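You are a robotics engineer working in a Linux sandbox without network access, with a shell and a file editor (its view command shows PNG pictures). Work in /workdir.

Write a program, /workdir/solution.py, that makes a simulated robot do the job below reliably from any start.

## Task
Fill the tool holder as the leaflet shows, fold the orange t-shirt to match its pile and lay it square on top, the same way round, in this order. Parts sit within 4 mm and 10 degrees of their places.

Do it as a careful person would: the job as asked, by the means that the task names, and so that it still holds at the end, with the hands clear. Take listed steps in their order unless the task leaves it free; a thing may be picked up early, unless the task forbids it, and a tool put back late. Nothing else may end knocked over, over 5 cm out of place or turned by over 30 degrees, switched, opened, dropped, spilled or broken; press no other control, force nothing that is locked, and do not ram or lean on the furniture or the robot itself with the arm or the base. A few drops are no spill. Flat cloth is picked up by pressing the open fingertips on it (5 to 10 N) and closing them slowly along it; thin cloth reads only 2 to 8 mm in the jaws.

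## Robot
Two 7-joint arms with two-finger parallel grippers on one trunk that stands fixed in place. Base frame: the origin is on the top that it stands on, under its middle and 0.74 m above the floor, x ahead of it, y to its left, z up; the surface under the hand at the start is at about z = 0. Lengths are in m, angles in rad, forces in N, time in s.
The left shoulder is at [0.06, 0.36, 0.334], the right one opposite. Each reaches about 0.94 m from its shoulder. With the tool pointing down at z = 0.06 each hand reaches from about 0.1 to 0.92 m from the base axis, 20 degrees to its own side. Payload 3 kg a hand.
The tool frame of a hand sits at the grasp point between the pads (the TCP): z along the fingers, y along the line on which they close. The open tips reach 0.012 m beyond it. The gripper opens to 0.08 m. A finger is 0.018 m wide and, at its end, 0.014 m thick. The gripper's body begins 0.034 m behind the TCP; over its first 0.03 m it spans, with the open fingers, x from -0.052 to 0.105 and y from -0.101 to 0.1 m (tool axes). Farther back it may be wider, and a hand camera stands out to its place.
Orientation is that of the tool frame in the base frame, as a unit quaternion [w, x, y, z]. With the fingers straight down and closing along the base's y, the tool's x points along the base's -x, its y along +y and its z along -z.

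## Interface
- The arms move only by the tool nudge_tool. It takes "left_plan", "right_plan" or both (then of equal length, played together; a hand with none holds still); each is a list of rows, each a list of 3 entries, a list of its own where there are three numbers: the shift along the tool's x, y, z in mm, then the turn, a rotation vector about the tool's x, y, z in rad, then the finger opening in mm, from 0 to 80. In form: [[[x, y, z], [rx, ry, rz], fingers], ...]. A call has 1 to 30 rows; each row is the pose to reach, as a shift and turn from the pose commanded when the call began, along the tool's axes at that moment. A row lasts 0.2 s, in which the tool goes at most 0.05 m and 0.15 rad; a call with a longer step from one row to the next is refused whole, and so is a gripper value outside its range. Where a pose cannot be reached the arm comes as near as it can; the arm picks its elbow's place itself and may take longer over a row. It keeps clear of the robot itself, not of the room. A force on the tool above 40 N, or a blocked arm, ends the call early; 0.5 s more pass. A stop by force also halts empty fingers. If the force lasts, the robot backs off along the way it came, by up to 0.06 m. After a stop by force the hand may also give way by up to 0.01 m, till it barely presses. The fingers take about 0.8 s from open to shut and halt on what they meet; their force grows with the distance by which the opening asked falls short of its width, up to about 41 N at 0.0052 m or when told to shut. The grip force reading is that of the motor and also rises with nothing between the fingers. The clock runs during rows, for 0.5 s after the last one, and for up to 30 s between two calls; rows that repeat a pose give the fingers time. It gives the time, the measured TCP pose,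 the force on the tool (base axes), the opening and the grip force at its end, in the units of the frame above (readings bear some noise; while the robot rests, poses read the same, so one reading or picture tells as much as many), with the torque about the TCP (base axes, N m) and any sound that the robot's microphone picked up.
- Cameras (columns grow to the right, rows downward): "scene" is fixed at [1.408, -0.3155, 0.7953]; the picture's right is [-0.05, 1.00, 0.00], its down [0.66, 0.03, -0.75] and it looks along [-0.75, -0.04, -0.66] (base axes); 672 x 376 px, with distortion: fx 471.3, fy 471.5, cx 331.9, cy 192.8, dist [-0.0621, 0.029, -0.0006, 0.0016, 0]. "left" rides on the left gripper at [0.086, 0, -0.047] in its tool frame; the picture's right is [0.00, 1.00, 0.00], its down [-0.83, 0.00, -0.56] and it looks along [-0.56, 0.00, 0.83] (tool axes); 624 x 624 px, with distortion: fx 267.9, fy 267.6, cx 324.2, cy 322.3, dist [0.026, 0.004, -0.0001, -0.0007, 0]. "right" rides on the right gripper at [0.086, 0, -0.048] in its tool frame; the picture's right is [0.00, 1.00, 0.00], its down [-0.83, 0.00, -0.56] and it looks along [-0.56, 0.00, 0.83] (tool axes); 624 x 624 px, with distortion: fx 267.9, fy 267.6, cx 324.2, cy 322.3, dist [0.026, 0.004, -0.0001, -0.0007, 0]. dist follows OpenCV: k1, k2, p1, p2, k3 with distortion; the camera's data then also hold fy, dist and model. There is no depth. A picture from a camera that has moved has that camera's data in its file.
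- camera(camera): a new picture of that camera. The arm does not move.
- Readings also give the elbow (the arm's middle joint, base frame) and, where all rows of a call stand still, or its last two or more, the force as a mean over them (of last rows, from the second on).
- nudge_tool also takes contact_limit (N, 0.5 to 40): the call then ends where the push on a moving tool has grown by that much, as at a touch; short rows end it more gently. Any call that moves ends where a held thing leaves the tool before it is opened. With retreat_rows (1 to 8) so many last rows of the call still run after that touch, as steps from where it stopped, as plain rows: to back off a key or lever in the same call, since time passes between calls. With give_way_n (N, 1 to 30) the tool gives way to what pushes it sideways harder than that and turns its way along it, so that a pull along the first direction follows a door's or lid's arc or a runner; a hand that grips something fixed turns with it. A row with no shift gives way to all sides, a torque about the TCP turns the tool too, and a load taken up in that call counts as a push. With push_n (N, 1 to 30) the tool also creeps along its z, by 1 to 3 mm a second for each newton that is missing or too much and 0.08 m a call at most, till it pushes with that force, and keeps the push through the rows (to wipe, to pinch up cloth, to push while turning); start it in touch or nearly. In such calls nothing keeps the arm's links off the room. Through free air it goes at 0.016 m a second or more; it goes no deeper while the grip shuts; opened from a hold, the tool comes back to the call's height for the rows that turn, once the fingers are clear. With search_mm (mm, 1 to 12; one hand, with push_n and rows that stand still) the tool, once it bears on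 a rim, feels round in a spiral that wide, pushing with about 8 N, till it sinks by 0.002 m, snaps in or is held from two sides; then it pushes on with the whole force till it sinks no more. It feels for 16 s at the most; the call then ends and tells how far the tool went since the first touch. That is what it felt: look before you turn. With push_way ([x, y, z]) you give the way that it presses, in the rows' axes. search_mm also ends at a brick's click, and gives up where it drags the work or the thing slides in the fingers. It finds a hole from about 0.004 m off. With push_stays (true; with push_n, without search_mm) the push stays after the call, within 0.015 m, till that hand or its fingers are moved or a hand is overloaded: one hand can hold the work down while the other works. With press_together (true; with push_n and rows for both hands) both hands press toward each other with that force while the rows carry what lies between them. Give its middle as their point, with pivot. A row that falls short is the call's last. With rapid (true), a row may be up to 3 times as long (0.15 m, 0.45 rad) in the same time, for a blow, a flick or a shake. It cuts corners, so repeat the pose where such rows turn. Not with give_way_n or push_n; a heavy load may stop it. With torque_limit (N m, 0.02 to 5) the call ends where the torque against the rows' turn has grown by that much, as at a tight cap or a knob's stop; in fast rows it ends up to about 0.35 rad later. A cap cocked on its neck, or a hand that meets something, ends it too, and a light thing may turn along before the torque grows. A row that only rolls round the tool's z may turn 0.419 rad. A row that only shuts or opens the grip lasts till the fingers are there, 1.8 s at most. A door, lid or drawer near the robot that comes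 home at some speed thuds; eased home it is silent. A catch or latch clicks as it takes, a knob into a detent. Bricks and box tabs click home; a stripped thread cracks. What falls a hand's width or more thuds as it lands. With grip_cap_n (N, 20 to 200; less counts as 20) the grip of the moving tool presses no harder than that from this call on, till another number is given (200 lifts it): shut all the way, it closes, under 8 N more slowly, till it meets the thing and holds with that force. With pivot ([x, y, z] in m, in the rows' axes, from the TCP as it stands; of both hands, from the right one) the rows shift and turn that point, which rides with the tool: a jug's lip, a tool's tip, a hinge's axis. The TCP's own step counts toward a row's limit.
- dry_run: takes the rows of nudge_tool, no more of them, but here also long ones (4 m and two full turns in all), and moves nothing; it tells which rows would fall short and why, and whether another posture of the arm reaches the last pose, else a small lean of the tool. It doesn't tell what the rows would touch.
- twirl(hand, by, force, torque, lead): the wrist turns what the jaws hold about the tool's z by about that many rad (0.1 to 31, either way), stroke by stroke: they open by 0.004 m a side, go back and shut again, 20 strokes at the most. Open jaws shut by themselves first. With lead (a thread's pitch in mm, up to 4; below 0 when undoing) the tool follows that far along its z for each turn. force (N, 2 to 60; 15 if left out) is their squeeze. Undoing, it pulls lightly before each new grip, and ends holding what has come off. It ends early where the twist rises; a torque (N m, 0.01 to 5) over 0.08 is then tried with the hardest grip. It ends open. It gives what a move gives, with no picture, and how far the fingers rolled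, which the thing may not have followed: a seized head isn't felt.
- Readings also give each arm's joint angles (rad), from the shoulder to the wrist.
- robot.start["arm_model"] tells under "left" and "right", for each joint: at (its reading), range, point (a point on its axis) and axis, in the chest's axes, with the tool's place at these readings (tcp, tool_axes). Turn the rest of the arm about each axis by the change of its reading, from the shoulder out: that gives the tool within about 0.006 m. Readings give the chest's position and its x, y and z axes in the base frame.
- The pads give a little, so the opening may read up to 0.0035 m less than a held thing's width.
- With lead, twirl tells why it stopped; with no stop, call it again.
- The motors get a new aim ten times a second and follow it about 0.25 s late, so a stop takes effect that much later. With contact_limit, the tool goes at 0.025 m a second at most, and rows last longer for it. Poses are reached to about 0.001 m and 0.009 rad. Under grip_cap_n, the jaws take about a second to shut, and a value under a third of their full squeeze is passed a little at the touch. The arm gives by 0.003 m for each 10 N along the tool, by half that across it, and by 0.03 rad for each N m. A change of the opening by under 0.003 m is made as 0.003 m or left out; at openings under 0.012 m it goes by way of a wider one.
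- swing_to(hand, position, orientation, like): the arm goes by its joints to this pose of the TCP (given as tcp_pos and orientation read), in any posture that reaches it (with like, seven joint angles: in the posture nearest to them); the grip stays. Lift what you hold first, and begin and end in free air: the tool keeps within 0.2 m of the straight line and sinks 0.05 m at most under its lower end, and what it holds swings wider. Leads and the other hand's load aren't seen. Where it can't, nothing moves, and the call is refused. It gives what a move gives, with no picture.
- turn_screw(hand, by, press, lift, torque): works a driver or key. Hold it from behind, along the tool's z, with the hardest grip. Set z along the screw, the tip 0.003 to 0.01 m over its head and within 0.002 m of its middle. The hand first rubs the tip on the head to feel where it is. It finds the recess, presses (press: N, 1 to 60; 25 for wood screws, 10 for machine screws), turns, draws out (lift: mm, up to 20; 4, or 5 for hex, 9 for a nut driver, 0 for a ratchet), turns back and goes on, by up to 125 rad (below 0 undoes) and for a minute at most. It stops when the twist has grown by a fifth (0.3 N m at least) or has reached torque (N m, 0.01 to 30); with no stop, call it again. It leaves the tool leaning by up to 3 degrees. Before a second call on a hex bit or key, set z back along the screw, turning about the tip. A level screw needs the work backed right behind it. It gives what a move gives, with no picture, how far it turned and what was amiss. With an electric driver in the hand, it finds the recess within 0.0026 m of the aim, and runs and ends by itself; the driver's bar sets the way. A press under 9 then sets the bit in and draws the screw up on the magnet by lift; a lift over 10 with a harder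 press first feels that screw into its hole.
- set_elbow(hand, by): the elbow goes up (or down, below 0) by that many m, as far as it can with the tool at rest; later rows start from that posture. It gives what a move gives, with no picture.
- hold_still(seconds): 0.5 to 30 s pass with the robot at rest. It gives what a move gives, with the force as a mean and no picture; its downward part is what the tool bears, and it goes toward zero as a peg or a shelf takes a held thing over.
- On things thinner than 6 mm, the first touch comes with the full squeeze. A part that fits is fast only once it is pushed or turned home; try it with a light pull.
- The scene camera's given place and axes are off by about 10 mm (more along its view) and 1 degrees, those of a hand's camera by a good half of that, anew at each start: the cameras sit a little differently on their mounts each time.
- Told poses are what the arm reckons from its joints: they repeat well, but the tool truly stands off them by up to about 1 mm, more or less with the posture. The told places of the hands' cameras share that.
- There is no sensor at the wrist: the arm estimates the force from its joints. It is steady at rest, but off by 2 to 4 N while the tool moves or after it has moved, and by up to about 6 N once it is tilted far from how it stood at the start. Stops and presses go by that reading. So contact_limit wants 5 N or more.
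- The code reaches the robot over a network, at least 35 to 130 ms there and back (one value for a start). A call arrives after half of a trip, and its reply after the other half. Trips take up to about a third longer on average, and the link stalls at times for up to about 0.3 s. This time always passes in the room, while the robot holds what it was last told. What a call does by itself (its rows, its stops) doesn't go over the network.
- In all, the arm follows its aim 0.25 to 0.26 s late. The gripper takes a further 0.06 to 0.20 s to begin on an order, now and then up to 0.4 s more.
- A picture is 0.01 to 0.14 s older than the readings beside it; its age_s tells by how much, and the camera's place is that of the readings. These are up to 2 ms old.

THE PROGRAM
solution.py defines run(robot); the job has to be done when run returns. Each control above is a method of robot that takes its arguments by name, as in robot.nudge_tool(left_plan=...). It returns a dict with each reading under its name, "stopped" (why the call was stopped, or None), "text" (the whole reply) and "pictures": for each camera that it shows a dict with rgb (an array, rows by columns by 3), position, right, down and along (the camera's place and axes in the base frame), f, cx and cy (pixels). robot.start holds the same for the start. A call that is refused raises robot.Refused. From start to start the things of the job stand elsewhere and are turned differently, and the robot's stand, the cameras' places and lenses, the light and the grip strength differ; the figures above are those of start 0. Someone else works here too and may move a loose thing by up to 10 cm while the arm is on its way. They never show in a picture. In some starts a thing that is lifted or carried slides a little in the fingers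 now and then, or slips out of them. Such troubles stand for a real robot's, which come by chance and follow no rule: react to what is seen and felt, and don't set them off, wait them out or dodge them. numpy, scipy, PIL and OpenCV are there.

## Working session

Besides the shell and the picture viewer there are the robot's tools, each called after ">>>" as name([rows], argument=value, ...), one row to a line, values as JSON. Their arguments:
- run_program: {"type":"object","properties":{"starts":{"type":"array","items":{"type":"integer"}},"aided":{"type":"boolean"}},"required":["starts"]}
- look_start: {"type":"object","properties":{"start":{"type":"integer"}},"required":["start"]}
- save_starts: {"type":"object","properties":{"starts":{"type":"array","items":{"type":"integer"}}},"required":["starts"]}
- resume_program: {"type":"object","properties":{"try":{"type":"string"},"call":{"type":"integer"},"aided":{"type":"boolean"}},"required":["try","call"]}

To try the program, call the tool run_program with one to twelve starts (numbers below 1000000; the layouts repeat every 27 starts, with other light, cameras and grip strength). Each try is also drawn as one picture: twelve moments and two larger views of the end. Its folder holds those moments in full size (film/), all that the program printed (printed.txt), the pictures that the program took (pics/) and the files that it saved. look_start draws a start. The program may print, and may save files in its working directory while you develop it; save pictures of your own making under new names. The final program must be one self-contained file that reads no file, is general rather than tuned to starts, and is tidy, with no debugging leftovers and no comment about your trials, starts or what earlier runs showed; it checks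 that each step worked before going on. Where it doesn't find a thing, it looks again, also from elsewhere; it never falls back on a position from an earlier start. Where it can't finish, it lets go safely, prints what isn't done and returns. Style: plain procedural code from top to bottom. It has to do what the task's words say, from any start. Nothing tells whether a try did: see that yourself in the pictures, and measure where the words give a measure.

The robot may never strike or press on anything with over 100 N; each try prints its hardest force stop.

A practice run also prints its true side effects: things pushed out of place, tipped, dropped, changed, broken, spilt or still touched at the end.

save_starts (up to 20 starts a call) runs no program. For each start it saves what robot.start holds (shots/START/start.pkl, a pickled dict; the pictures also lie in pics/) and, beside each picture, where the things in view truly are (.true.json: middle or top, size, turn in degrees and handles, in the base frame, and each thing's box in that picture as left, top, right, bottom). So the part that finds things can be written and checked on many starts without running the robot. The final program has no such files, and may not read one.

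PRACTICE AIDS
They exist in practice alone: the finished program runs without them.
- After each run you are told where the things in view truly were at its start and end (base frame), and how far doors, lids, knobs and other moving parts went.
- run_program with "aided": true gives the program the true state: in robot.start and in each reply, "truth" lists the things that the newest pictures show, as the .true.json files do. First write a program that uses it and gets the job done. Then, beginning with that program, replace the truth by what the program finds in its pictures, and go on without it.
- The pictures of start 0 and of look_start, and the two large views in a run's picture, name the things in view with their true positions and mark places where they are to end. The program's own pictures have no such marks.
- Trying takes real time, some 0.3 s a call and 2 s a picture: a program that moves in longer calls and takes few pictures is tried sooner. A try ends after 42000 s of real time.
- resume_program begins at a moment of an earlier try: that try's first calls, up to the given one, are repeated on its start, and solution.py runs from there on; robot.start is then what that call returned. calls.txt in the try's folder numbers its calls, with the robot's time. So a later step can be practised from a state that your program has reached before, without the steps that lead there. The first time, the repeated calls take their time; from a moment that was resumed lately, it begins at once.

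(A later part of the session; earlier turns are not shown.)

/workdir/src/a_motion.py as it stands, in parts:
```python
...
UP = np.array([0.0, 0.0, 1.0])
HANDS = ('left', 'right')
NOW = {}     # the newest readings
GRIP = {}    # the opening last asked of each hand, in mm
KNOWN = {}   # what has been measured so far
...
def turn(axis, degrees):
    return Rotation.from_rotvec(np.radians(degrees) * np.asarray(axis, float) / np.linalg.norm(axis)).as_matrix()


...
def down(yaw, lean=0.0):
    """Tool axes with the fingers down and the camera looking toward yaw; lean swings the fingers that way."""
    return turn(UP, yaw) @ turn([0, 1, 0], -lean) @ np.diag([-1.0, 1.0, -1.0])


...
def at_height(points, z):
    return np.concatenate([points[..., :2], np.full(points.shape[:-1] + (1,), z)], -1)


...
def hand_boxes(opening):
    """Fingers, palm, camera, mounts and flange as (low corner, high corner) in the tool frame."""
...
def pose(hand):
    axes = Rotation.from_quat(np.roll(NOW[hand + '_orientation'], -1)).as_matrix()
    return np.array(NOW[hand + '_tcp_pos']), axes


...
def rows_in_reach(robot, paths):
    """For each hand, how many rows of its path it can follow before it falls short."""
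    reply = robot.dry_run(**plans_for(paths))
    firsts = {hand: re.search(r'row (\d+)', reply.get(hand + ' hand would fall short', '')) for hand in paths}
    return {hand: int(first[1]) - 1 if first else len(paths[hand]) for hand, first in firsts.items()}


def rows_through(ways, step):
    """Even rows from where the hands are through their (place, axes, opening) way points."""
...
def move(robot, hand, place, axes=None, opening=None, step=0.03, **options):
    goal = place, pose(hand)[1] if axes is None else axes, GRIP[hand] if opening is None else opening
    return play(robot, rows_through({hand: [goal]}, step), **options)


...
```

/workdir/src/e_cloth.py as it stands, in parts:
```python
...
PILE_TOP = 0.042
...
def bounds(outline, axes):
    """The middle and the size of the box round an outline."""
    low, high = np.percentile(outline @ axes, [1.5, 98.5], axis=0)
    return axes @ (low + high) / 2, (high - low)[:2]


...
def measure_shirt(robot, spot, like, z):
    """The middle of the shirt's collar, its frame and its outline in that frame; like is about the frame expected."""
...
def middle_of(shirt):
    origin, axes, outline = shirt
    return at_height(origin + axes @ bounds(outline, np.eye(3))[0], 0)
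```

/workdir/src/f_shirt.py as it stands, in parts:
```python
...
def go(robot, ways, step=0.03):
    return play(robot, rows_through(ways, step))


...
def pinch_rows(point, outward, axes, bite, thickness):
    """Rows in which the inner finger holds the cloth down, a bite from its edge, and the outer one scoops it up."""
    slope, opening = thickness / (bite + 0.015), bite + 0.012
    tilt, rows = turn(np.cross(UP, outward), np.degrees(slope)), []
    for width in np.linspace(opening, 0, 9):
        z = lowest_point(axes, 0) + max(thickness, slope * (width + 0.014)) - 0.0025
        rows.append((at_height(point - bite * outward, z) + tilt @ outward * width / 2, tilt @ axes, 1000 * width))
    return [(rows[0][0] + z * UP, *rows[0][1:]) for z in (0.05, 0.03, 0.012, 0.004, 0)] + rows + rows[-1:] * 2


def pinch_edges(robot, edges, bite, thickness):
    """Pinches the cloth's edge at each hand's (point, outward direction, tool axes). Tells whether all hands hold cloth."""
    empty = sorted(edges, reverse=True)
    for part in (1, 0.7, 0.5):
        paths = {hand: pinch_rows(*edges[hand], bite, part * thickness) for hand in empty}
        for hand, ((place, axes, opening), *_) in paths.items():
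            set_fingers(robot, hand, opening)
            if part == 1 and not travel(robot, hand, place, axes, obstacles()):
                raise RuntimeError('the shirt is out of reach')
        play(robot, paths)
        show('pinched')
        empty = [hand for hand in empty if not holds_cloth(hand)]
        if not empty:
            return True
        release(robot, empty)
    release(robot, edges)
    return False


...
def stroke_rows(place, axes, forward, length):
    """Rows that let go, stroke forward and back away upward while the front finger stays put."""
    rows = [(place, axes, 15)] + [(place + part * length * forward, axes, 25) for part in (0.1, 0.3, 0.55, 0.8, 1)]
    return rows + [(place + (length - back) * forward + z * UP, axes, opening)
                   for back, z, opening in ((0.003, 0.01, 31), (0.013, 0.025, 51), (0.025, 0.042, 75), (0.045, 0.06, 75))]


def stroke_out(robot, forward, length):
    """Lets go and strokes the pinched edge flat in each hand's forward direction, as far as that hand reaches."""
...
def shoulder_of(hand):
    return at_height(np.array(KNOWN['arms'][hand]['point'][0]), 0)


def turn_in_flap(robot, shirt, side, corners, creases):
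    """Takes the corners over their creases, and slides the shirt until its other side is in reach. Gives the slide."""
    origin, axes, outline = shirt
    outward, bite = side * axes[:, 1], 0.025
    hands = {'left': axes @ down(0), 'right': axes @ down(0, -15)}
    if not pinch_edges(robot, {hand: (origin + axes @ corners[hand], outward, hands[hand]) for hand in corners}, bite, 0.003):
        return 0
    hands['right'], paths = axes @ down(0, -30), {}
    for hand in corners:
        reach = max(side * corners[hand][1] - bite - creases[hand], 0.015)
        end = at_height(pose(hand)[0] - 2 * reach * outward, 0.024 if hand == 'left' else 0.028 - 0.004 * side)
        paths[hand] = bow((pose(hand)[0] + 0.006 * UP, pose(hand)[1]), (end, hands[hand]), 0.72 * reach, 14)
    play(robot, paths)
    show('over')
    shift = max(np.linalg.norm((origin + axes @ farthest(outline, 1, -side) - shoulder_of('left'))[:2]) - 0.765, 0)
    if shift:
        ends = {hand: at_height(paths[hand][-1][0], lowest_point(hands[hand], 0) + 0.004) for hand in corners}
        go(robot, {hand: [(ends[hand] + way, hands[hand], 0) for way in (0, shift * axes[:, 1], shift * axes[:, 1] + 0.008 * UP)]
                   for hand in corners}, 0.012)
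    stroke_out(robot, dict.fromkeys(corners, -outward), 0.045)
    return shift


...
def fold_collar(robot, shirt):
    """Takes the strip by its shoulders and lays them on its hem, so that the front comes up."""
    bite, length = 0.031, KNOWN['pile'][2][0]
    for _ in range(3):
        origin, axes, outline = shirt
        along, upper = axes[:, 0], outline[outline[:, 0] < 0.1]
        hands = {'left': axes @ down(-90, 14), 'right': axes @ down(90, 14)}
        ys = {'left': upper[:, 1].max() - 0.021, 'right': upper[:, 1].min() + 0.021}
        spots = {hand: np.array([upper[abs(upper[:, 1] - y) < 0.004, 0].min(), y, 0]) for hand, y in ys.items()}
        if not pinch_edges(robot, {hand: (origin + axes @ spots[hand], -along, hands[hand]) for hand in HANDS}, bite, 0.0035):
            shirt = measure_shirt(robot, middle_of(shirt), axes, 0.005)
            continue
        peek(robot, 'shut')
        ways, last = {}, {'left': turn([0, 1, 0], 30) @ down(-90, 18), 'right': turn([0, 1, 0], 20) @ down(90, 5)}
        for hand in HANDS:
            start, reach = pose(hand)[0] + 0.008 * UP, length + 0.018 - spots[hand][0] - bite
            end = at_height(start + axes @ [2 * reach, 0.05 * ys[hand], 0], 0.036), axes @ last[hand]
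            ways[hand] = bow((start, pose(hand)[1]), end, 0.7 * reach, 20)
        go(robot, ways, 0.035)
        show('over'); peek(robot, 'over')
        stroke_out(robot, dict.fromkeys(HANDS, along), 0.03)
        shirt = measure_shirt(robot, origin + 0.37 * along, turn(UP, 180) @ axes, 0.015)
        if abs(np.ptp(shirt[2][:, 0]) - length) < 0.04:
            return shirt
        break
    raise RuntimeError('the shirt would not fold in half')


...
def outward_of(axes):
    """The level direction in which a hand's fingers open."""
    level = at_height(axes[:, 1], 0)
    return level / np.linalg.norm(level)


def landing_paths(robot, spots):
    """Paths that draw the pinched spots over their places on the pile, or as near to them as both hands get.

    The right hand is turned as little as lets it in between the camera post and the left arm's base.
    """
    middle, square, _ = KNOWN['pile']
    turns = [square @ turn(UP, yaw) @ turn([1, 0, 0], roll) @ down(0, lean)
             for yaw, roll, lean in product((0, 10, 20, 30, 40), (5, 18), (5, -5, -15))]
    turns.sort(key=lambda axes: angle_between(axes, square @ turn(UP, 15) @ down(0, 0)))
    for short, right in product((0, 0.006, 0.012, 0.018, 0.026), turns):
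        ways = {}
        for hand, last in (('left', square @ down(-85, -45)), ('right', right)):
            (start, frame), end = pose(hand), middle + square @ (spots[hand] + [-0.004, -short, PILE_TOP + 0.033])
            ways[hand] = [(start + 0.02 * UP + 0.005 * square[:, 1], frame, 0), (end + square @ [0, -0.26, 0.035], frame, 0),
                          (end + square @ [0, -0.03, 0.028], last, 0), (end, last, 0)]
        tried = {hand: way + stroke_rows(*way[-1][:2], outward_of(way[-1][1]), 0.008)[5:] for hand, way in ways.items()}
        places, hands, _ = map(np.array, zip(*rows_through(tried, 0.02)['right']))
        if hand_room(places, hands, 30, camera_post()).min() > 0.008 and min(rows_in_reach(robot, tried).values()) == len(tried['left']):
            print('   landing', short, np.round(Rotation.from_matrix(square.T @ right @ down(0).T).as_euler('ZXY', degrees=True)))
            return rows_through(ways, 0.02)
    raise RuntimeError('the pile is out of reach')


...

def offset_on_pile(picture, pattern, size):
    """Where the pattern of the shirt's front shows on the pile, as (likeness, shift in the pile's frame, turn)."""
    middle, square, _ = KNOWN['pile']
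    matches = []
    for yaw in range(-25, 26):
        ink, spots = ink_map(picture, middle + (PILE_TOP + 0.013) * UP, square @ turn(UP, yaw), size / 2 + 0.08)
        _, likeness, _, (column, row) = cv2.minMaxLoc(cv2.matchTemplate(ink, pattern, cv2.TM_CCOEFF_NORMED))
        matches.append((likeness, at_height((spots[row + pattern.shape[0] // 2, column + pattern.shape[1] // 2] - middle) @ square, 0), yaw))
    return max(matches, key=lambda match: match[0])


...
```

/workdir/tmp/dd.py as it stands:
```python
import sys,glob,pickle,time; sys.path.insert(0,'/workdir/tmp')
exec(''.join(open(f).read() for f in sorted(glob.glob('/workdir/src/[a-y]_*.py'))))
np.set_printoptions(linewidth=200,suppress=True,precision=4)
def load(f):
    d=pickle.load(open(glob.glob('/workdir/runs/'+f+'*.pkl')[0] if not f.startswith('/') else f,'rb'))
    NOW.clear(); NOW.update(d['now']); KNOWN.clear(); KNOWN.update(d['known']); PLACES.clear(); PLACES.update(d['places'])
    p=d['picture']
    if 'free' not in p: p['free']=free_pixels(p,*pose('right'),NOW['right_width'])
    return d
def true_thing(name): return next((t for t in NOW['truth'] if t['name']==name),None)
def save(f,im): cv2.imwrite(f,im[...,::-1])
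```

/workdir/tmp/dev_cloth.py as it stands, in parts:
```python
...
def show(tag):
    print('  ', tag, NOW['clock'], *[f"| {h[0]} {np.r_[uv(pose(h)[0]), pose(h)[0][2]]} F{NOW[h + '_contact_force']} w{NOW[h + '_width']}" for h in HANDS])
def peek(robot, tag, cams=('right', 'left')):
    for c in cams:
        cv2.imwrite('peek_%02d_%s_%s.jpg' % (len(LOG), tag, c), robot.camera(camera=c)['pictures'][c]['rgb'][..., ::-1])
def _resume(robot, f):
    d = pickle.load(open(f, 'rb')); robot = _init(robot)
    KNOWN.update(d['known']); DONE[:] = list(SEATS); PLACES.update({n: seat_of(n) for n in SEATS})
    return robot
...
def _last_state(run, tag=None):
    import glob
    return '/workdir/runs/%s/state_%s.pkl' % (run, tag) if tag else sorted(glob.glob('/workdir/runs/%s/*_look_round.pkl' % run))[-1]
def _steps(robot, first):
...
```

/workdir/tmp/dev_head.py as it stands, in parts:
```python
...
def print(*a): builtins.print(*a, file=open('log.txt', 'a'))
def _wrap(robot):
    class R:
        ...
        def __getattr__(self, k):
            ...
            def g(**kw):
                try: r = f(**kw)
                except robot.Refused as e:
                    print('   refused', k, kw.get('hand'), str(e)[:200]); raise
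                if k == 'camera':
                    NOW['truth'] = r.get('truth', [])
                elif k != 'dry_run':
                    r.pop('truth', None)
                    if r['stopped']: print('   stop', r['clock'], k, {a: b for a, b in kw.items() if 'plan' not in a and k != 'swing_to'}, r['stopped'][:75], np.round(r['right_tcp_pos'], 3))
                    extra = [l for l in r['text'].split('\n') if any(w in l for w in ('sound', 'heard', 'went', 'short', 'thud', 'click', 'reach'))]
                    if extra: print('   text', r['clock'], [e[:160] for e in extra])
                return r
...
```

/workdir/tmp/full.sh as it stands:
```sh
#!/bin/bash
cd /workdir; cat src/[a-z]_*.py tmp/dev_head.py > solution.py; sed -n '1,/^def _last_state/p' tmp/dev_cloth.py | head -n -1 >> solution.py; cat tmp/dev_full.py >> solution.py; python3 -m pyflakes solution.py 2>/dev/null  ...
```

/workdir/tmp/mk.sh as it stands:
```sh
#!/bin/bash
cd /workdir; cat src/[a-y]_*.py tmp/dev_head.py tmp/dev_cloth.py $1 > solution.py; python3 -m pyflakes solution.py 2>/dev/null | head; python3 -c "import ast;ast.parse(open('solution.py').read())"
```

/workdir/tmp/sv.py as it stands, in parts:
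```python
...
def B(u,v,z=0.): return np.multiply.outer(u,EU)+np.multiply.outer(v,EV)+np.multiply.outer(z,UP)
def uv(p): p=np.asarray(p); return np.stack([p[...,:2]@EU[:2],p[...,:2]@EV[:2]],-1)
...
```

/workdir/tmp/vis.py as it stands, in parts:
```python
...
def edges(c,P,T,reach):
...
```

View /workdir/tmp/o.png

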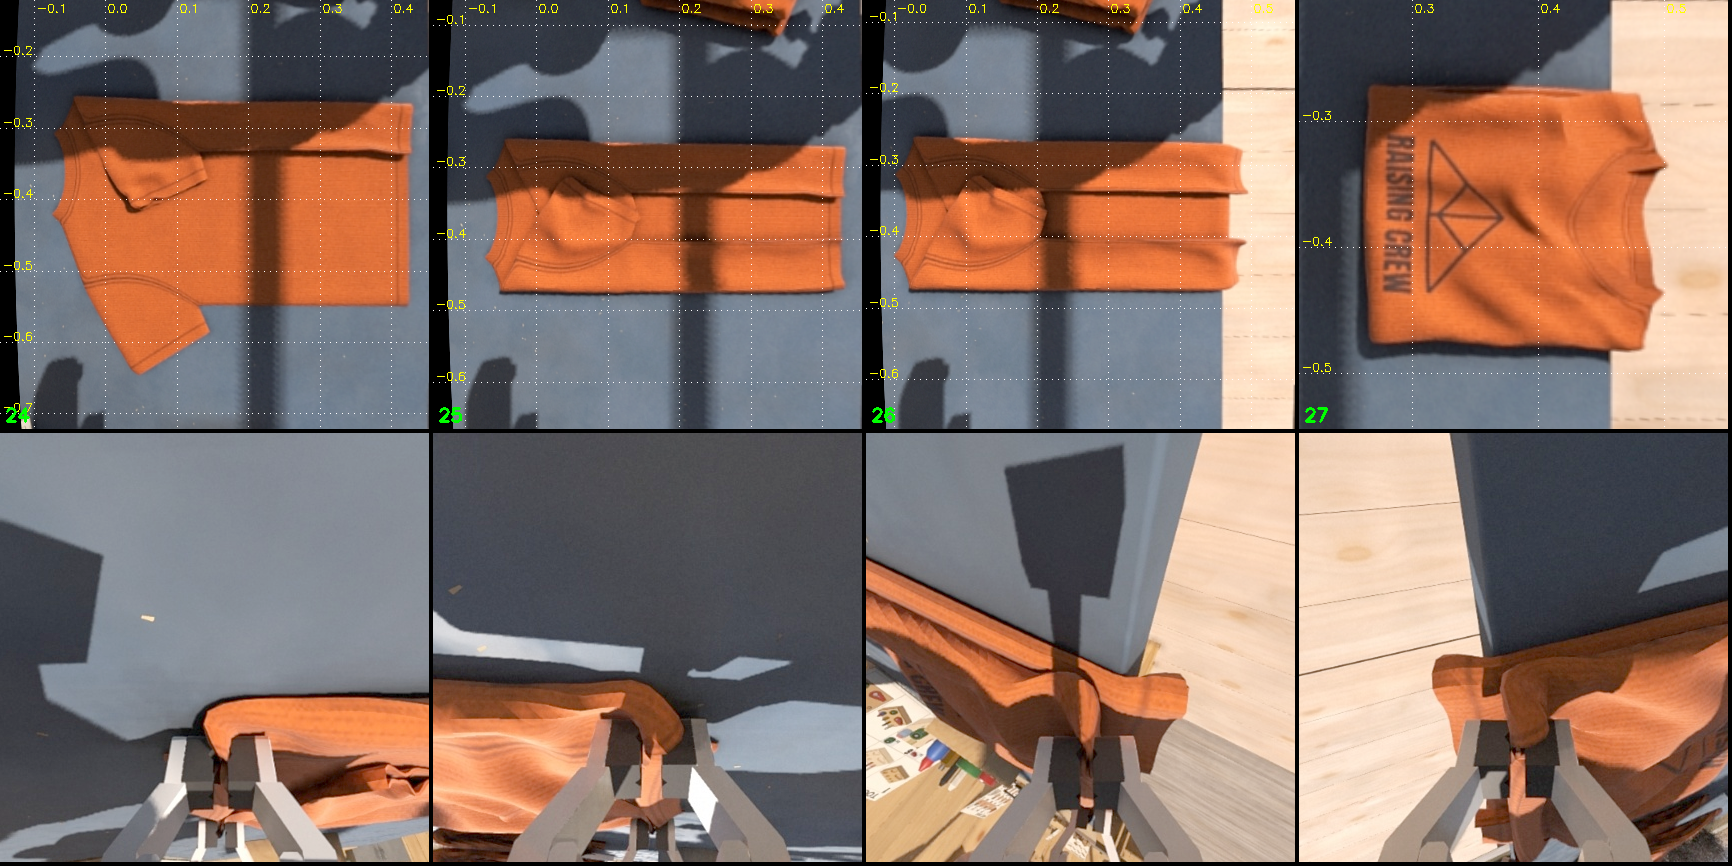

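```bash
cd /workdir; cat runs/051_start16/log.txt | cut -c1-120; cat tmp/sv.py | head -30; python3 - <<'EOF'
import numpy as np
p=np.load('/workdir/tmp/piles.npy'); np.set_printoptions(precision=3,suppress=True)
for k,r in enumerate(p): print(k,r[:2],round(r[2]%180-90))
EOF
```

```text
True [0.813, 0.133, -0.019, 2.642, 0.024, 0.368, -0.239]
True [0.679, 0.49, -0.087, 1.998, 0.112, 1.265, 0.049]
pile 18 0.229 0.008 -20
   lean -10 roll  5  -1 (11)  40 (12)  60 (16)  60 (20)  60 (13)
   lean   5 roll  5  -1 (-5)  -1 (-2)  -1 ( 5)  -1 (14)  -1 (12)
   lean -10 roll 20  40 ( 7)  50 (13)  -1*(22)  -1*(29) 100 (27)
   lean   5 roll 20  30 (-3)  70 ( 1)  -1 ( 7)  80 (16)  80 (19)
pile 11 0.256 0.007 -15
   lean -10 roll  5  -1 (38)  30 (32)  60 (37)  50 (40)  40 (37)
   lean   5 roll  5  20 (12)  40 (15)  70 (21)  -1 (26)  -1 (29)
   lean -10 roll 20  -1 (29)  -1 (36)  -1*(37)  -1*(47)  -1*(49)
   lean   5 roll 20  40 (12)  60 (16)  -1 (22)  70 (27)  70 (40)
pile 4 0.233 -0.011 -21
   lean -10 roll  5 100 (15)  50 (17)  70 (19)  60 (31)  60 (20)
   lean   5 roll  5  40 ( 3)  60 ( 6)  90 (12)  90 (15)  90 (18)
   lean -10 roll 20  50 (15)  60 (19)  80*(24)  80*(31)  70 (32)
   lean   5 roll 20  60 ( 2)  70 ( 8) 100 (11) 100 (18)  90 (27)
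pile 0 0.296 0.006 0
   lean -10 roll  5 100 (64)  40 (57)  60 (58)  50 (65)  50 (61)
   lean   5 roll  5  30 (63)  60 (54)  70 (57)  70 (65)  70 (60)
   lean -10 roll 20  40 (63)  50 (65)  70 (69) 100 (77) 100 (73)
   lean   5 roll 20  50 (61)  70 (53)  80 (58)  80 (67)  70 (68)
pile 12 0.275 0.004 -5
   lean -10 roll  5 100 (46)  40 (51)  70 (53)  60 (53)  60 (44)
   lean   5 roll  5  40 (40)  70 (34)  80 (37)  80 (48)  80 (44)
   lean -10 roll 20  40 (44)  60 (51)  80 (58) 100 (65)  -1 (60)
   lean   5 roll 20  50 (39)  80 (35)  90 (39)  80 (50)  80 (62)
pile 9 0.219 -0.018 15
   lean -10 roll  5 100 (10) 100 (12) 100 (18)  70 (20) 100 (16)
   lean   5 roll  5 100 (-5) 100 (-1) 100 (14) 100 (16) 100 (11)
   lean -10 roll 20 100 ( 9) 100 (16) 100*(28) 100*(34) 100*(23)
   lean   5 roll 20 100 (-4) 100 ( 6) 100 (17) 100 (26) 100 (21)
pile 16 0.235 -0.029 19
   lean -10 roll  5 100 (15) 100 (22) 100 (40)  -1 (31) 100 (19)
   lean   5 roll  5 100 ( 1) 100 (13) 100 (24) 100 (22) 100 (16)
   lean -10 roll 20 100 (17) 100 (28) 100*(41) 100*(33) 100*(30)
   lean   5 roll 20 100 ( 5) 100 (16) 100 (27) 100 (29) 100 (29)
pile 25 0.293 -0.085 2
   lean -10 roll  5 100 (58) 100 (56) 100 (61) 100 (63) 100 (57)
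   lean   5 roll  5 100 (58) 100 (49) 100 (62) 100 (60) 100 (57)
   lean -10 roll 20 100 (59) 100 (67)  -1 (77)  -1 (77)  -1 (68)
   lean   5 roll 20 100 (58) 100 (51) 100 (63) 100 (71) 100 (66)
from dd import *
EU=np.array([1,1,0])/2**.5; EV=np.array([-1,1,0])/2**.5
def B(u,v,z=0.): return np.multiply.outer(u,EU)+np.multiply.outer(v,EV)+np.multiply.outer(z,UP)
def uv(p): p=np.asarray(p); return np.stack([p[...,:2]@EU[:2],p[...,:2]@EV[:2]],-1)
def oldpic(f):
    r=pickle.load(open(glob.glob('/workdir/runs/'+f+'*.pkl')[0],'rb')); p=list(r['pictures'].values())[0]
    p.setdefault('fy',p['f']); return mounted(p,np.zeros(6))
def top(p,u0,u1,v0,v1,z=0.01,res=0.001,lines=True):
    "columns = u, rows = -v"
    g=grid(np.arange(u0,u1,res),np.arange(v1,v0,-res)); im=sample(p['rgb'],project(p,B(g[...,0],g[...,1],z+0*g[...,0]))).copy()
    if lines:
        for u in np.arange(np.ceil(u0*10)/10,u1,0.1):
            x=int((u-u0)/res); im[::6,x]=255; cv2.putText(im,'%.1f'%u,(x+2,12),0,0.4,(255,255,0))
        for v in np.arange(np.ceil(v0*10)/10,v1,0.1):
            y=min(int((v1-v)/res),len(im)-1); im[y,::6]=255; cv2.putText(im,'%.1f'%v,(2,y-2),0,0.4,(255,255,0))
    return im
def hcat(ims):
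    h=max(i.shape[0] for i in ims); return np.hstack([np.pad(i,((0,h-i.shape[0]),(0,4),(0,0))) for i in ims])
def vcat(ims):
    h=max(i.shape[1] for i in ims); return np.vstack([np.pad(i,((0,4),(0,h-i.shape[1]),(0,0))) for i in ims])
0 [0.296 0.006] 0
1 [ 0.228 -0.011] -12
2 [ 0.233 -0.001] -5
3 [ 0.225 -0.027] -8
4 [ 0.233 -0.011] -21
5 [ 0.23  -0.009] -15
6 [0.224 0.002] 6
7 [ 0.231 -0.004] -11
8 [ 0.279 -0.073] 2
9 [ 0.219 -0.018] 15
10 [ 0.225 -0.016] 9
11 [0.256 0.007] -15
12 [0.275 0.004] -5
13 [ 0.267 -0.053] -1
14 [ 0.258 -0.036] 17
15 [ 0.237 -0.035] 3
16 [ 0.235 -0.029] 19
17 [ 0.25  -0.035] -20
18 [0.229 0.008] -20
19 [ 0.264 -0.031] 6
20 [ 0.237 -0.049] -8
21 [ 0.221 -0.038] -9
22 [0.228 0.001] 6
23 [ 0.277 -0.03 ] -10
24 [ 0.245 -0.018] 2
25 [ 0.293 -0.085] 2
```

View /workdir/runs/054_start45/film.png

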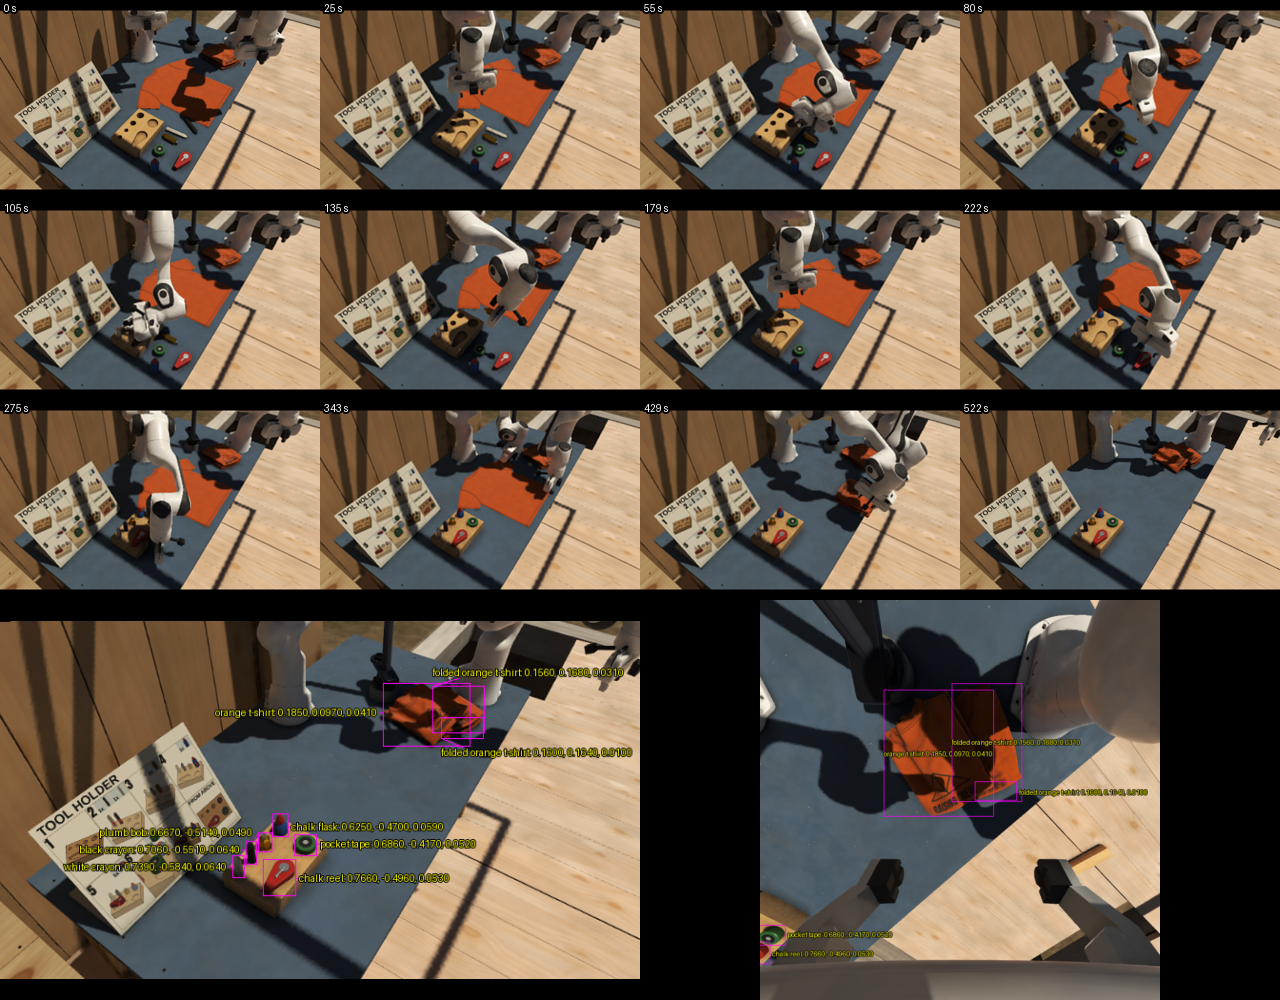

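```bash
cd /workdir/tmp; cat dd.py | head -20; cat > t_land.py <<'EOF'
from sv import *
d=load('/workdir/runs/054_start45/25_look_down.pkl')
piles=np.load('piles.npy')
sh=shoulder_of('left'); print(uv(sh))
axis=np.array([sh+z*UP for z in np.arange(0,0.34,0.005)])
def gap(places,axes,opening,cloud,boxes=None):
    local=(cloud-places[:,None])@axes
    return np.min([np.linalg.norm(np.maximum(np.maximum(lo-local,local-hi),0),axis=2).min(1) for lo,hi in (hand_boxes(opening) if boxes is None else boxes)],0)
if __name__=='__main__':
  import re
  for l in open('/workdir/runs/051_start16/log.txt'):
    if l.startswith('pile'):
        k=int(l.split()[1]); u,v,yaw=piles[k]; yaw=yaw%180-90; m,sq=B(u,v),turn(UP,45+yaw); print('pile',k)
    if 'lean' in l:
        lean,roll=int(l.split()[1]),int(l.split()[3]); row=[]
        for y0,y in zip((0,15,30,45,60),re.findall(r'(-?\d+)[ *]\(',l)):
            y=int(y)/1000
            if 0<y<0.095:
                ax=sq@turn(UP,y0)@turn([1,0,0],roll)@down(0,lean)
                row.append('%3d'%(1000*gap(np.array([m+sq@[-0.075,y+0.005,0.078]]),ax[None],30,axis)[0]))
            else: row.append('  .')
        print('  ',lean,roll,*row)
EOF
python3 t_land.py
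```

```text
import sys,glob,pickle,time; sys.path.insert(0,'/workdir/tmp')
exec(''.join(open(f).read() for f in sorted(glob.glob('/workdir/src/[a-y]_*.py'))))
np.set_printoptions(linewidth=200,suppress=True,precision=4)
def load(f):
    d=pickle.load(open(glob.glob('/workdir/runs/'+f+'*.pkl')[0] if not f.startswith('/') else f,'rb'))
    NOW.clear(); NOW.update(d['now']); KNOWN.clear(); KNOWN.update(d['known']); PLACES.clear(); PLACES.update(d['places'])
    p=d['picture']
    if 'free' not in p: p['free']=free_pixels(p,*pose('right'),NOW['right_width'])
    return d
def true_thing(name): return next((t for t in NOW['truth'] if t['name']==name),None)
def save(f,im): cv2.imwrite(f,im[...,::-1])
[0.297  0.2121]
pile 18
   -10 5   .  84  83  74  77
   5 5   .   .   .   .   .
   -10 20  94  95   .   .   .
   5 20 108  91   . 100  98
pile 11
   -10 5   .  84  76  76  85
   5 5  95  94  96   .   .
   -10 20   .   .   .   .   .
   5 20  91  87   . 101  98
pile 4
   -10 5   .  84  79  87  84
   5 5  95  91  96  96  97
   -10 20  94  92  89  95  97
   5 20  90  92   .   .  98
pile 0
   -10 5   .  82  76  78  82
   5 5  93  94 102 101 103
   -10 20  90  95  89   .   .
   5 20  89  92 100  95 103
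pile 12
   -10 5   .  86  70  73  77
   5 5  89  93  97  96  99
   -10 20  94  92  85   .   .
   5 20  93  91  95  99  99
pile 9
   -10 5   .   .   . 151   .
   5 5   .   .   .   .   .
   -10 20   .   .   .   .   .
   5 20   .   .   .   .   .
pile 16
   -10 5   .   .   .   .   .
   5 5   .   .   .   .   .
   -10 20   .   .   .   .   .
   5 20   .   .   .   .   .
pile 25
   -10 5   .   .   .   .   .
   5 5   .   .   .   .   .
   -10 20   .   .   .   .   .
   5 20   .   .   .   .   .
```

```bash
cd /workdir/tmp; cat > t_land2.py <<'EOF'
from t_land import *
def surface(opening):
    pts=[]
    for lo,hi in hand_boxes(opening):
        g=np.array(np.meshgrid(*[np.linspace(a,b,2+int((b-a)/0.02)) for a,b in zip(lo,hi)])).reshape(3,-1).T
        pts.append(g)
    return np.vstack(pts)
S=surface(30); post=np.array([[0.007,-0.007,z] for z in np.arange(0.1,0.5,0.005)])
def hh(xr,right,left,xl=0.072):
    return gap(np.array([[xr,0,0]]),right[None],30,S@left.T+[xl,0,0])[0]
R=lambda y,r,l: turn(UP,y)@turn([1,0,0],r)@down(0,l)
L=lambda y,l,r: turn(UP,y+90)@turn([0,1,0],r)@down(-90,l)
for name,left in (('-85,-45,0',L(-85,-45,0)),('-85,-45,15',L(-85,-45,15)),('-70,-45,15',L(-70,-45,15)),('-85,-35,8',L(-85,-35,8))):
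    print(name)
    for r,l in ((-8,0),(-8,-8),(5,-5),(5,5),(18,-5),(18,5),(25,0)):
        print('  roll',r,'lean',l,*['%3d'%(1000*hh(-0.08,R(y,r,l),left)) for y in (0,10,20,30,40)])
for k in (18,11,4,5,7,2,0,12,22,6,9,10,21):
    u,v,yaw=piles[k]; yaw=yaw%180-90; m,sq=B(u,v),turn(UP,45+yaw); print('pile',k)
    for r,l in ((5,-8),(18,-5),(18,5),(25,0)):
        row=[]
        for y0 in (0,10,20,30):
            ys=np.arange(-0.2,0.1,0.002); pl=m+np.c_[-0.082+0*ys,ys,0.078+0*ys]@sq.T; ax=np.array([sq@R(y0,r,l)]*len(ys))
            g=gap(pl,ax,30,axis); ymax=ys[np.argmax(g<0.097)] if g.min()<0.097 else 0.1
            gp=gap(pl,ax,30,post)-0.025
            row.append('%3d(%3d,%3d)'%(1000*ymax,1000*gp[(ys<0.06)].min(),1000*gp[(ys<0.06)&(ys>0.0)].min()))
        print('  roll %2d lean %2d'%(r,l),*row)
EOF
python3 t_land2.py
```

```text
[0.297  0.2121]
-85,-45,0
  roll -8 lean 0   6  12   5   0   0
  roll -8 lean -8   2   8   0   0   0
  roll 5 lean -5   0   2   0   0   0
  roll 5 lean 5   6   5   7   0   0
  roll 18 lean -5   0   0   0   0   0
  roll 18 lean 5   4   0   0   0   0
  roll 25 lean 0   0   0   0   0   0
-85,-45,15
  roll -8 lean 0  13  17  18   2   0
  roll -8 lean -8   5  15  11   0   0
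  roll 5 lean -5   5   3  11   0   0
  roll 5 lean 5  15  14  14   6   0
  roll 18 lean -5   4   0   0   0   0
  roll 18 lean 5  13  10   7   4   0
  roll 25 lean 0   9   3   0   0   0
-70,-45,15
  roll -8 lean 0  33  40  28  13   2
  roll -8 lean -8  28  34  22   8   0
  roll 5 lean -5  18  24  21   5   0
  roll 5 lean 5  28  29  29  12   0
  roll 18 lean -5  13   9   8   2   0
  roll 18 lean 5  26  20  19  14   0
  roll 25 lean 0  20  12   7   3   0
-85,-35,8
  roll -8 lean 0   5   7  14   0   0
  roll -8 lean -8   0   6   6   0   0
  roll 5 lean -5   0   0   3   0   0
  roll 5 lean 5   8   7   4   3   0
  roll 18 lean -5   0   0   0   0   0
  roll 18 lean 5   8   4   3   0   0
  roll 25 lean 0   4   0   0   0   0
pile 18
  roll  5 lean -8  34( -1, 52)  38( -2, 39)  46(  0, 30)  60(  6, 28)
  roll 18 lean -5  46( -4, 32)  56( -2, 23)  76(  1, 23)  88(  9, 26)
  roll 18 lean  5  52(-15, 33)  64(-11, 16)  90( -5, 10)  98(  1, 15)
  roll 25 lean  0  58( -8, 23)  66( -5, 13)  86(  0, 17)  96(  7, 22)
pile 11
  roll  5 lean -8  24( 31, 60)  28( 31, 51)  34( 34, 50)  50( 40, 51)
  roll 18 lean -5  36( 29, 45)  44( 31, 45)  60( 35, 47)  76( 43, 49)
  roll 18 lean  5  40( 18, 37)  50( 22, 32)  70( 27, 37)  88( 35, 41)
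  roll 25 lean  0  48( 25, 35)  54( 27, 37)  68( 33, 44)  88( 41, 46)
pile 4
  roll  5 lean -8  44(  7, 45)  48(  7, 33)  52( 10, 28)  66( 16, 30)
  roll 18 lean -5  56(  4, 26)  62(  6, 23)  74( 11, 24)  92( 19, 27)
  roll 18 lean  5  60( -5, 23)  68( -2, 11)  82(  3, 14) 100( 10, 17)
  roll 25 lean  0  66(  1, 16)  72(  3, 14)  84(  8, 21) 100( 16, 24)
pile 5
  roll  5 lean -8  58( 10, 29)  64( 10, 21)  78( 13, 23)  80( 19, 22)
  roll 18 lean -5  74(  8, 16)  90(  9, 17) 100( 14, 20) 100( 22, 23)
  roll 18 lean  5  80( -2,  6) 100(  1,  6) 100(  6,  9) 100( 14, 15)
  roll 25 lean  0  86(  4,  6) 100(  6, 13) 100( 12, 16) 100( 20, 20)
pile 7
  roll  5 lean -8  62( 14, 25)  74( 14, 21)  86( 17, 23)  80( 23, 24)
  roll 18 lean -5  86( 12, 16) 100( 13, 18) 100( 18, 20) 100( 26, 26)
  roll 18 lean  5  98(  1,  4) 100(  5,  8) 100( 10, 11) 100( 18, 18)
  roll 25 lean  0 100(  8,  8) 100( 10, 15) 100( 16, 17) 100( 24, 24)
pile 2
  roll  5 lean -8  82( 20, 21) 100( 19, 22)  94( 22, 22)  92( 28, 28)
  roll 18 lean -5 100( 17, 17) 100( 19, 20) 100( 23, 23) 100( 31, 31)
  roll 18 lean  5 100(  6,  6) 100( 10, 10) 100( 15, 15) 100( 23, 23)
  roll 25 lean  0 100( 13, 13) 100( 15, 16) 100( 21, 21) 100( 29, 29)
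pile 0
  roll  5 lean -8  30( 84, 84)  34( 84, 84)  46( 87, 87)  52( 93, 93)
  roll 18 lean -5  44( 82, 82)  56( 83, 83)  78( 88, 88)  82( 96, 96)
  roll 18 lean  5  50( 71, 71)  66( 74, 74)  98( 80, 80)  92( 87, 87)
  roll 25 lean  0  56( 78, 78)  68( 80, 80)  92( 85, 85)  92( 94, 94)
pile 12
  roll  5 lean -8  34( 61, 63)  40( 61, 65)  52( 64, 65)  56( 70, 70)
  roll 18 lean -5  48( 59, 59)  62( 60, 62)  84( 65, 65)  86( 73, 73)
  roll 18 lean  5  56( 48, 48)  72( 52, 52) 100( 57, 57)  96( 65, 65)
  roll 25 lean  0  60( 55, 55)  74( 57, 59) 100( 63, 63)  96( 71, 71)
pile 22
  roll  5 lean -8 100( 16, 16) 100( 16, 16) 100( 19, 19) 100( 25, 25)
  roll 18 lean -5 100( 14, 14) 100( 15, 15) 100( 20, 20) 100( 28, 28)
  roll 18 lean  5 100(  3,  3) 100(  6,  6) 100( 12, 12) 100( 20, 20)
  roll 25 lean  0 100( 10, 10) 100( 12, 12) 100( 17, 17) 100( 27, 27)
pile 6
  roll  5 lean -8 100( 13, 13) 100( 13, 13) 100( 15, 15) 100( 21, 21)
  roll 18 lean -5 100( 10, 10) 100( 12, 12) 100( 17, 17) 100( 25, 25)
  roll 18 lean  5 100(  0,  0) 100(  3,  3) 100(  9,  9) 100( 16, 16)
  roll 25 lean  0 100(  7,  7) 100(  9,  9) 100( 14, 14) 100( 23, 23)
pile 9
  roll  5 lean -8 100( -1, -1) 100(  2,  2) 100( 16, 16) 100( 34, 34)
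  roll 18 lean -5 100( -2, -2) 100(  8,  8) 100( 26, 26) 100( 44, 44)
  roll 18 lean  5 100(-10,-10) 100(  0,  0) 100( 19, 19) 100( 38, 38)
  roll 25 lean  0 100( -5, -5) 100(  8,  8) 100( 27, 27) 100( 45, 45)
pile 10
  roll  5 lean -8 100( 10, 10) 100( 10, 10) 100( 13, 13) 100( 25, 25)
  roll 18 lean -5 100(  7,  7) 100(  9,  9) 100( 18, 18) 100( 34, 34)
  roll 18 lean  5 100( -2, -2) 100(  1,  1) 100(  9,  9) 100( 26, 26)
  roll 25 lean  0 100(  4,  4) 100(  6,  6) 100( 17, 17) 100( 34, 34)
pile 21
  roll  5 lean -8 100( 11, 11) 100( 11, 11) 100( 14, 14) 100( 20, 20)
  roll 18 lean -5 100(  8,  8) 100( 10, 10) 100( 15, 15) 100( 23, 23)
  roll 18 lean  5 100( -1, -1) 100(  1,  1) 100(  7,  7) 100( 14, 14)
  roll 25 lean  0 100(  5,  5) 100(  7,  7) 100( 12, 12) 100( 20, 20)
```

```bash
cd /workdir; python3 - <<'EOF'
s=open('src/f_shirt.py').read()
i=s.index('def landing_paths'); j=s.index('def offset_on_pile')
s=s[:i]+'''def landing_ways(starts, spots, short):
    """Way points that draw the pinched spots from their start poses to their places on the pile, or short of them.

    The hands turn so as to pass the camera post, each other and the left arm's base.
    """
    middle, square, _ = KNOWN['pile']
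    left = turn(UP, 20) @ turn([0, 1, 0], 15) @ down(-90, -45)
    turns = {'left': (left, left), 'right': (turn(UP, 20) @ down(0, -10), turn(UP, 20) @ turn([1, 0, 0], 20) @ down(0, -1))}
    ways = {}
    for hand, (passing, last) in turns.items():
        (start, frame), end = starts[hand], middle + square @ (spots[hand] + [-0.004, -short, PILE_TOP + 0.033])
        steps = [(-0.25, 0.035, passing), (-0.09, 0.035, passing), (-0.03, 0.028, last), (0, 0, last)]
        ways[hand] = [(start + 0.02 * UP + 0.005 * square[:, 1], frame, 0)] + [(end + square @ [0, y, z], square @ axes, 0) for y, z, axes in steps]
    return ways


def land_on_pile(robot, spots):
    """Draws the pinched shirt over the pile as far as the hands get, and lets go with one hand after the other."""
    square = KNOWN['pile'][1]
    for short in np.arange(0, 0.03, 0.005):
        ways = landing_ways({hand: pose(hand) for hand in HANDS}, spots, short)
        if all(count == len(ways[hand]) for hand, count in rows_in_reach(robot, ways).items()):
            break
    print('   landing', short)
    go(robot, ways, 0.02)
    show('on'); peek(robot, 'on')
    stroke_out(robot, {'left': square[:, 0]}, 0.04)
    move(robot, 'left', pose('left')[0] + square @ [0.1, -0.15, 0.05])
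    move(robot, 'right', pose('right')[0], turn(UP, 20) @ pose('right')[1], 15)
    stroke_out(robot, {'right': square[:, 1]}, 0.04)
    move(robot, 'right', pose('right')[0] + square @ [0.03, -0.1, 0.05])
    show('out')


def draw_onto_pile(robot, shirt):
    """Takes the folded shirt by the two corners next to the pile and draws it up on top."""
    for _ in range(3):
        origin, axes, outline = shirt
        middle, (length, width) = bounds(outline, np.eye(3))
        x, y = middle[0] + 0.036 - length / 2, middle[1] + width / 2 - 0.034
        points = {'left': [outline[abs(outline[:, 1] - y) < 0.01, 0].max(), y, 0], 'right': [x, outline[abs(outline[:, 0] - x) < 0.01, 1].max(), 0]}
        hands, bites = {'left': axes @ down(-72, -35), 'right': axes @ down(8, -8)}, {'left': 0.037, 'right': 0.046}
        if pinch_edges(robot, {hand: (origin + axes @ points[hand], outward_of(hands[hand]), hands[hand], bites[hand]) for hand in HANDS}, 0.009):
            peek(robot, 'shut')
            land_on_pile(robot, {hand: at_height((pose(hand)[0] - middle_of(shirt)) @ axes, 0) for hand in HANDS})
            return shirt
        shirt = measure_shirt(robot, middle_of(shirt), axes, 0.015)
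    raise RuntimeError('the folded shirt could not be taken up')


'''+s[j:]
s=s.replace('''def pinch_edges(robot, edges, bite, thickness):
    """Pinches the cloth's edge at each hand's (point, outward direction, tool axes). Tells whether all hands hold cloth."""''','''def pinch_edges(robot, edges, thickness):
    """Pinches the cloth's edge at each hand's (point, outward direction, tool axes, bite). Tells whether all hold cloth."""''')
s=s.replace("pinch_rows(*edges[hand], bite, part * thickness)","pinch_rows(*edges[hand], part * thickness)")
s=s.replace("outward, hands[hand]) for hand in corners}, bite, 0.003)","outward, hands[hand], bite) for hand in corners}, 0.003)")
s=s.replace("-along, hands[hand]) for hand in HANDS}, bite, 0.0035)","-along, hands[hand], bite) for hand in HANDS}, 0.0035)")
s=s.replace("for z in (0.05, 0.03, 0.012, 0.004, 0)] + rows","for z in (0.05, 0.028, 0.014, 0.008, 0.005, 0.003, 0.0015, 0)] + rows")
open('src/f_shirt.py','w').write(s)
s=open('tmp/dev_head.py').read()
s=s.replace("r['stopped'][:75], np.round(r['right_tcp_pos'], 3))","r['stopped'][:75 if 'contact_limit' in kw else 400], np.round(r['right_tcp_pos'], 3))")
open('tmp/dev_head.py','w').write(s)
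EOF
cd tmp; cat > t_land3.py <<'EOF'
from t_land import *
def surface(opening):
    return np.vstack([np.array(np.meshgrid(*[np.linspace(a,b,2+int((b-a)/0.015)) for a,b in zip(lo,hi)])).reshape(3,-1).T for lo,hi in hand_boxes(opening)])
post=np.array([[0.007,-0.007,z] for z in np.arange(0.1,0.5,0.005)])
def setp(h,p,a): NOW[h+'_tcp_pos']=p; NOW[h+'_orientation']=np.roll(Rotation.from_matrix(a).as_quat(),1)
def check(tag,paths):
    n=len(next(iter(paths.values()))); P={h:paths.get(h,[(*pose(h),GRIP[h])]*n) for h in HANDS}
    g=np.array([[gap(r[0][None],r[1][None],r[2],surface(l[2])@l[1].T+l[0])[0],gap(r[0][None],r[1][None],r[2],post)[0]-0.025,gap(r[0][None],r[1][None],r[2],axis)[0]] for l,r in zip(P['left'],P['right'])])
    for h in HANDS: setp(h,*P[h][-1][:2]); GRIP[h]=P[h][-1][2]
    return '%s %s'%(tag,np.round(1000*g.min(0)).astype(int))
for k in (18,11,4,5,0,12,6,9,10,21,16,25):
    u,v,yaw=piles[k]; yaw=yaw%180-90; m,sq=B(u,v),turn(UP,45+yaw); KNOWN['pile']=m,sq,None
    c=m-0.33*sq[:,1]; hands={'left':sq@down(-72,-35),'right':sq@down(8,-8)}
    pin={'left':pinch_rows(c+sq@[0.119,0.071,0],outward_of(hands['left']),hands['left'],0.037,0.009),'right':pinch_rows(c+sq@[-0.083,0.105,0],outward_of(hands['right']),hands['right'],0.046,0.009)}
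    out=[check('pinch',pin)]
    spots={h:at_height((pose(h)[0]-c)@sq,0) for h in HANDS}
    out+=[check('land',rows_through(landing_ways({h:pose(h) for h in HANDS},spots,0),0.02))]
    out+=[check('ls',{'left':stroke_rows(*pose('left'),sq[:,0],0.04)})]
    out+=[check('lo',rows_through({'left':[(pose('left')[0]+sq@[0.1,-0.15,0.05],pose('left')[1],75)]},0.03))]
    out+=[check('rt',rows_through({'right':[(pose('right')[0],turn(UP,20)@pose('right')[1],15)]},0.03))]
    out+=[check('rs',{'right':stroke_rows(*pose('right'),sq[:,1],0.028)})]
    out+=[check('ro',rows_through({'right':[(pose('right')[0]+sq@[0.03,-0.1,0.05],pose('right')[1],75)]},0.03))]
    print(k,*out)
print(spots)
EOF
python3 t_land3.py
```

```text
[0.297  0.2121]Traceback (most recent call last):
  File "/workdir/tmp/t_land3.py", line 15, in <module>
    out=[check('pinch',pin)]
         ~~~~~^^^^^^^^^^^^^
  File "/workdir/tmp/t_land3.py", line 7, in check
    n=len(next(iter(paths.values()))); P={h:paths.get(h,[(*pose(h),GRIP[h])]*n) for h in HANDS}
                                                                   ~~~~^^^
KeyError: 'left'
```

```bash
cd /workdir/tmp; sed -i 's/^def setp/GRIP.update(left=0,right=0)\ndef setp/' t_land3.py; python3 t_land3.py
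```

```text
[0.297  0.2121]
18 pinch [ 29  82 332] land [ 19   4 108] ls [  4  62 108] lo [ 13  62 108] rt [103  59 117] rs [94 53 97] ro [ 45  37 158]
11 pinch [ 29 119 325] land [19 36 98] ls [ 4 74 98] lo [13 74 98] rt [103  76 107] rs [94 71 88] ro [ 45  66 149]
4 pinch [ 29  97 347] land [ 19  12 109] ls [  4  56 109] lo [ 13  56 109] rt [103  56 117] rs [ 94  51 108] ro [ 45  43 163]
5 pinch [ 29 111 350] land [ 19  16 129] ls [  4  43 129] lo [ 13  43 129] rt [103  46 138] rs [ 94  41 117] ro [ 45  40 180]
0 pinch [ 29 197 325] land [ 19  87 109] ls [  4  93 109] lo [ 13  93 109] rt [103  95 118] rs [ 94 106  93] ro [ 45 118 155]
12 pinch [ 29 166 329] land [ 19  65 113] ls [  4  79 113] lo [ 13  79 113] rt [103  81 122] rs [94 83 97] ro [ 45  91 159]
6 pinch [ 29 157 349] land [ 19  15 174] ls [  4  17 174] lo [ 13  17 174] rt [103  20 172] rs [ 94  34 153] ro [ 45  67 196]
9 pinch [ 29 191 369] land [ 19  24 206] ls [  4  24 206] lo [ 13  24 206] rt [103  37 203] rs [ 94  40 185] ro [ 45  42 225]
10 pinch [ 29 177 365] land [ 19  16 191] ls [  4  16 191] lo [ 13  16 191] rt [103  27 189] rs [ 94  36 171] ro [ 45  58 213]
21 pinch [ 29 143 384] land [ 19  14 169] ls [  4  21 169] lo [ 13  21 169] rt [103  22 177] rs [ 94  32 156] ro [ 45  54 216]
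16 pinch [ 29 220 374] land [ 19  54 211] ls [  4  54 211] lo [ 13  54 211] rt [103  43 208] rs [ 94  41 190] ro [ 45  53 230]
25 pinch [ 29 256 416] land [ 19  98 183] ls [  4  98 183] lo [ 13  98 183] rt [103 108 190] rs [ 94 115 181] ro [ 45 123 237]
{'left': array([0.0838, 0.0596, 0.    ]), 'right': array([-0.0766,  0.0594,  0.    ])}
```

```bash
cd /workdir; sed -i 's/(0.025, 0.042, 75), (0.045, 0.06, 75))\]/(0.025, 0.042, 75), (0.03, 0.06, 75))]/' src/f_shirt.py; cd tmp; python3 t_land3.py | head -3; cd ..; grep -n "camera" runs/054_start45/calls.txt | tail -14; grep STATE runs/054_start45/log.txt;  grep -n "camera" runs/054_start38/calls.txt | tail -14; grep STATE runs/054_start38/log.txt
cat > tmp/r1.py <<'EOF'

def run(robot):
    robot = _resume(robot, _last_state('054_start45', 'f'))
    _steps(robot, 'f')
EOF
tmp/mk.sh tmp/r1.py
```

```text
[0.297  0.2121]
18 pinch [ 29  82 332] land [ 19   4 108] ls [ 18  62 108] lo [ 28  62 108] rt [116  59 117] rs [115  63  97] ro [ 57  42 147]
11 pinch [ 29 119 325] land [19 36 98] ls [18 74 98] lo [28 74 98] rt [116  76 107] rs [115  80  88] ro [ 57  70 138]
255:255 400.4 s camera
264:264 417.2 s camera
265:265 417.3 s camera
267:267 422.0 s camera
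268:268 422.0 s camera
276:276 438.0 s camera
280:280 442.4 s camera
293:293 467.3 s camera
304:304 483.2 s camera
312:312 499.8 s camera
313:313 499.8 s camera
317:317 505.1 s camera
318:318 505.2 s camera
328:328 521.7 s camera
STATE b 359.0
STATE c 386.4
STATE d 400.0
STATE e 437.6
STATE f 482.9
STATE g 511.3
290:290 464.4 s camera
299:299 481.8 s camera
300:300 481.9 s camera
302:302 486.8 s camera
303:303 486.9 s camera
311:311 498.9 s camera
315:315 503.5 s camera
328:328 528.1 s camera
339:339 542.9 s camera
347:347 557.4 s camera
348:348 557.6 s camera
355:355 564.1 s camera
356:356 564.3 s camera
369:369 586.6 s camera
STATE b 411.5
STATE c 450.1
STATE d 464.0
STATE e 498.3
STATE f 542.5
STATE g 575.5
```

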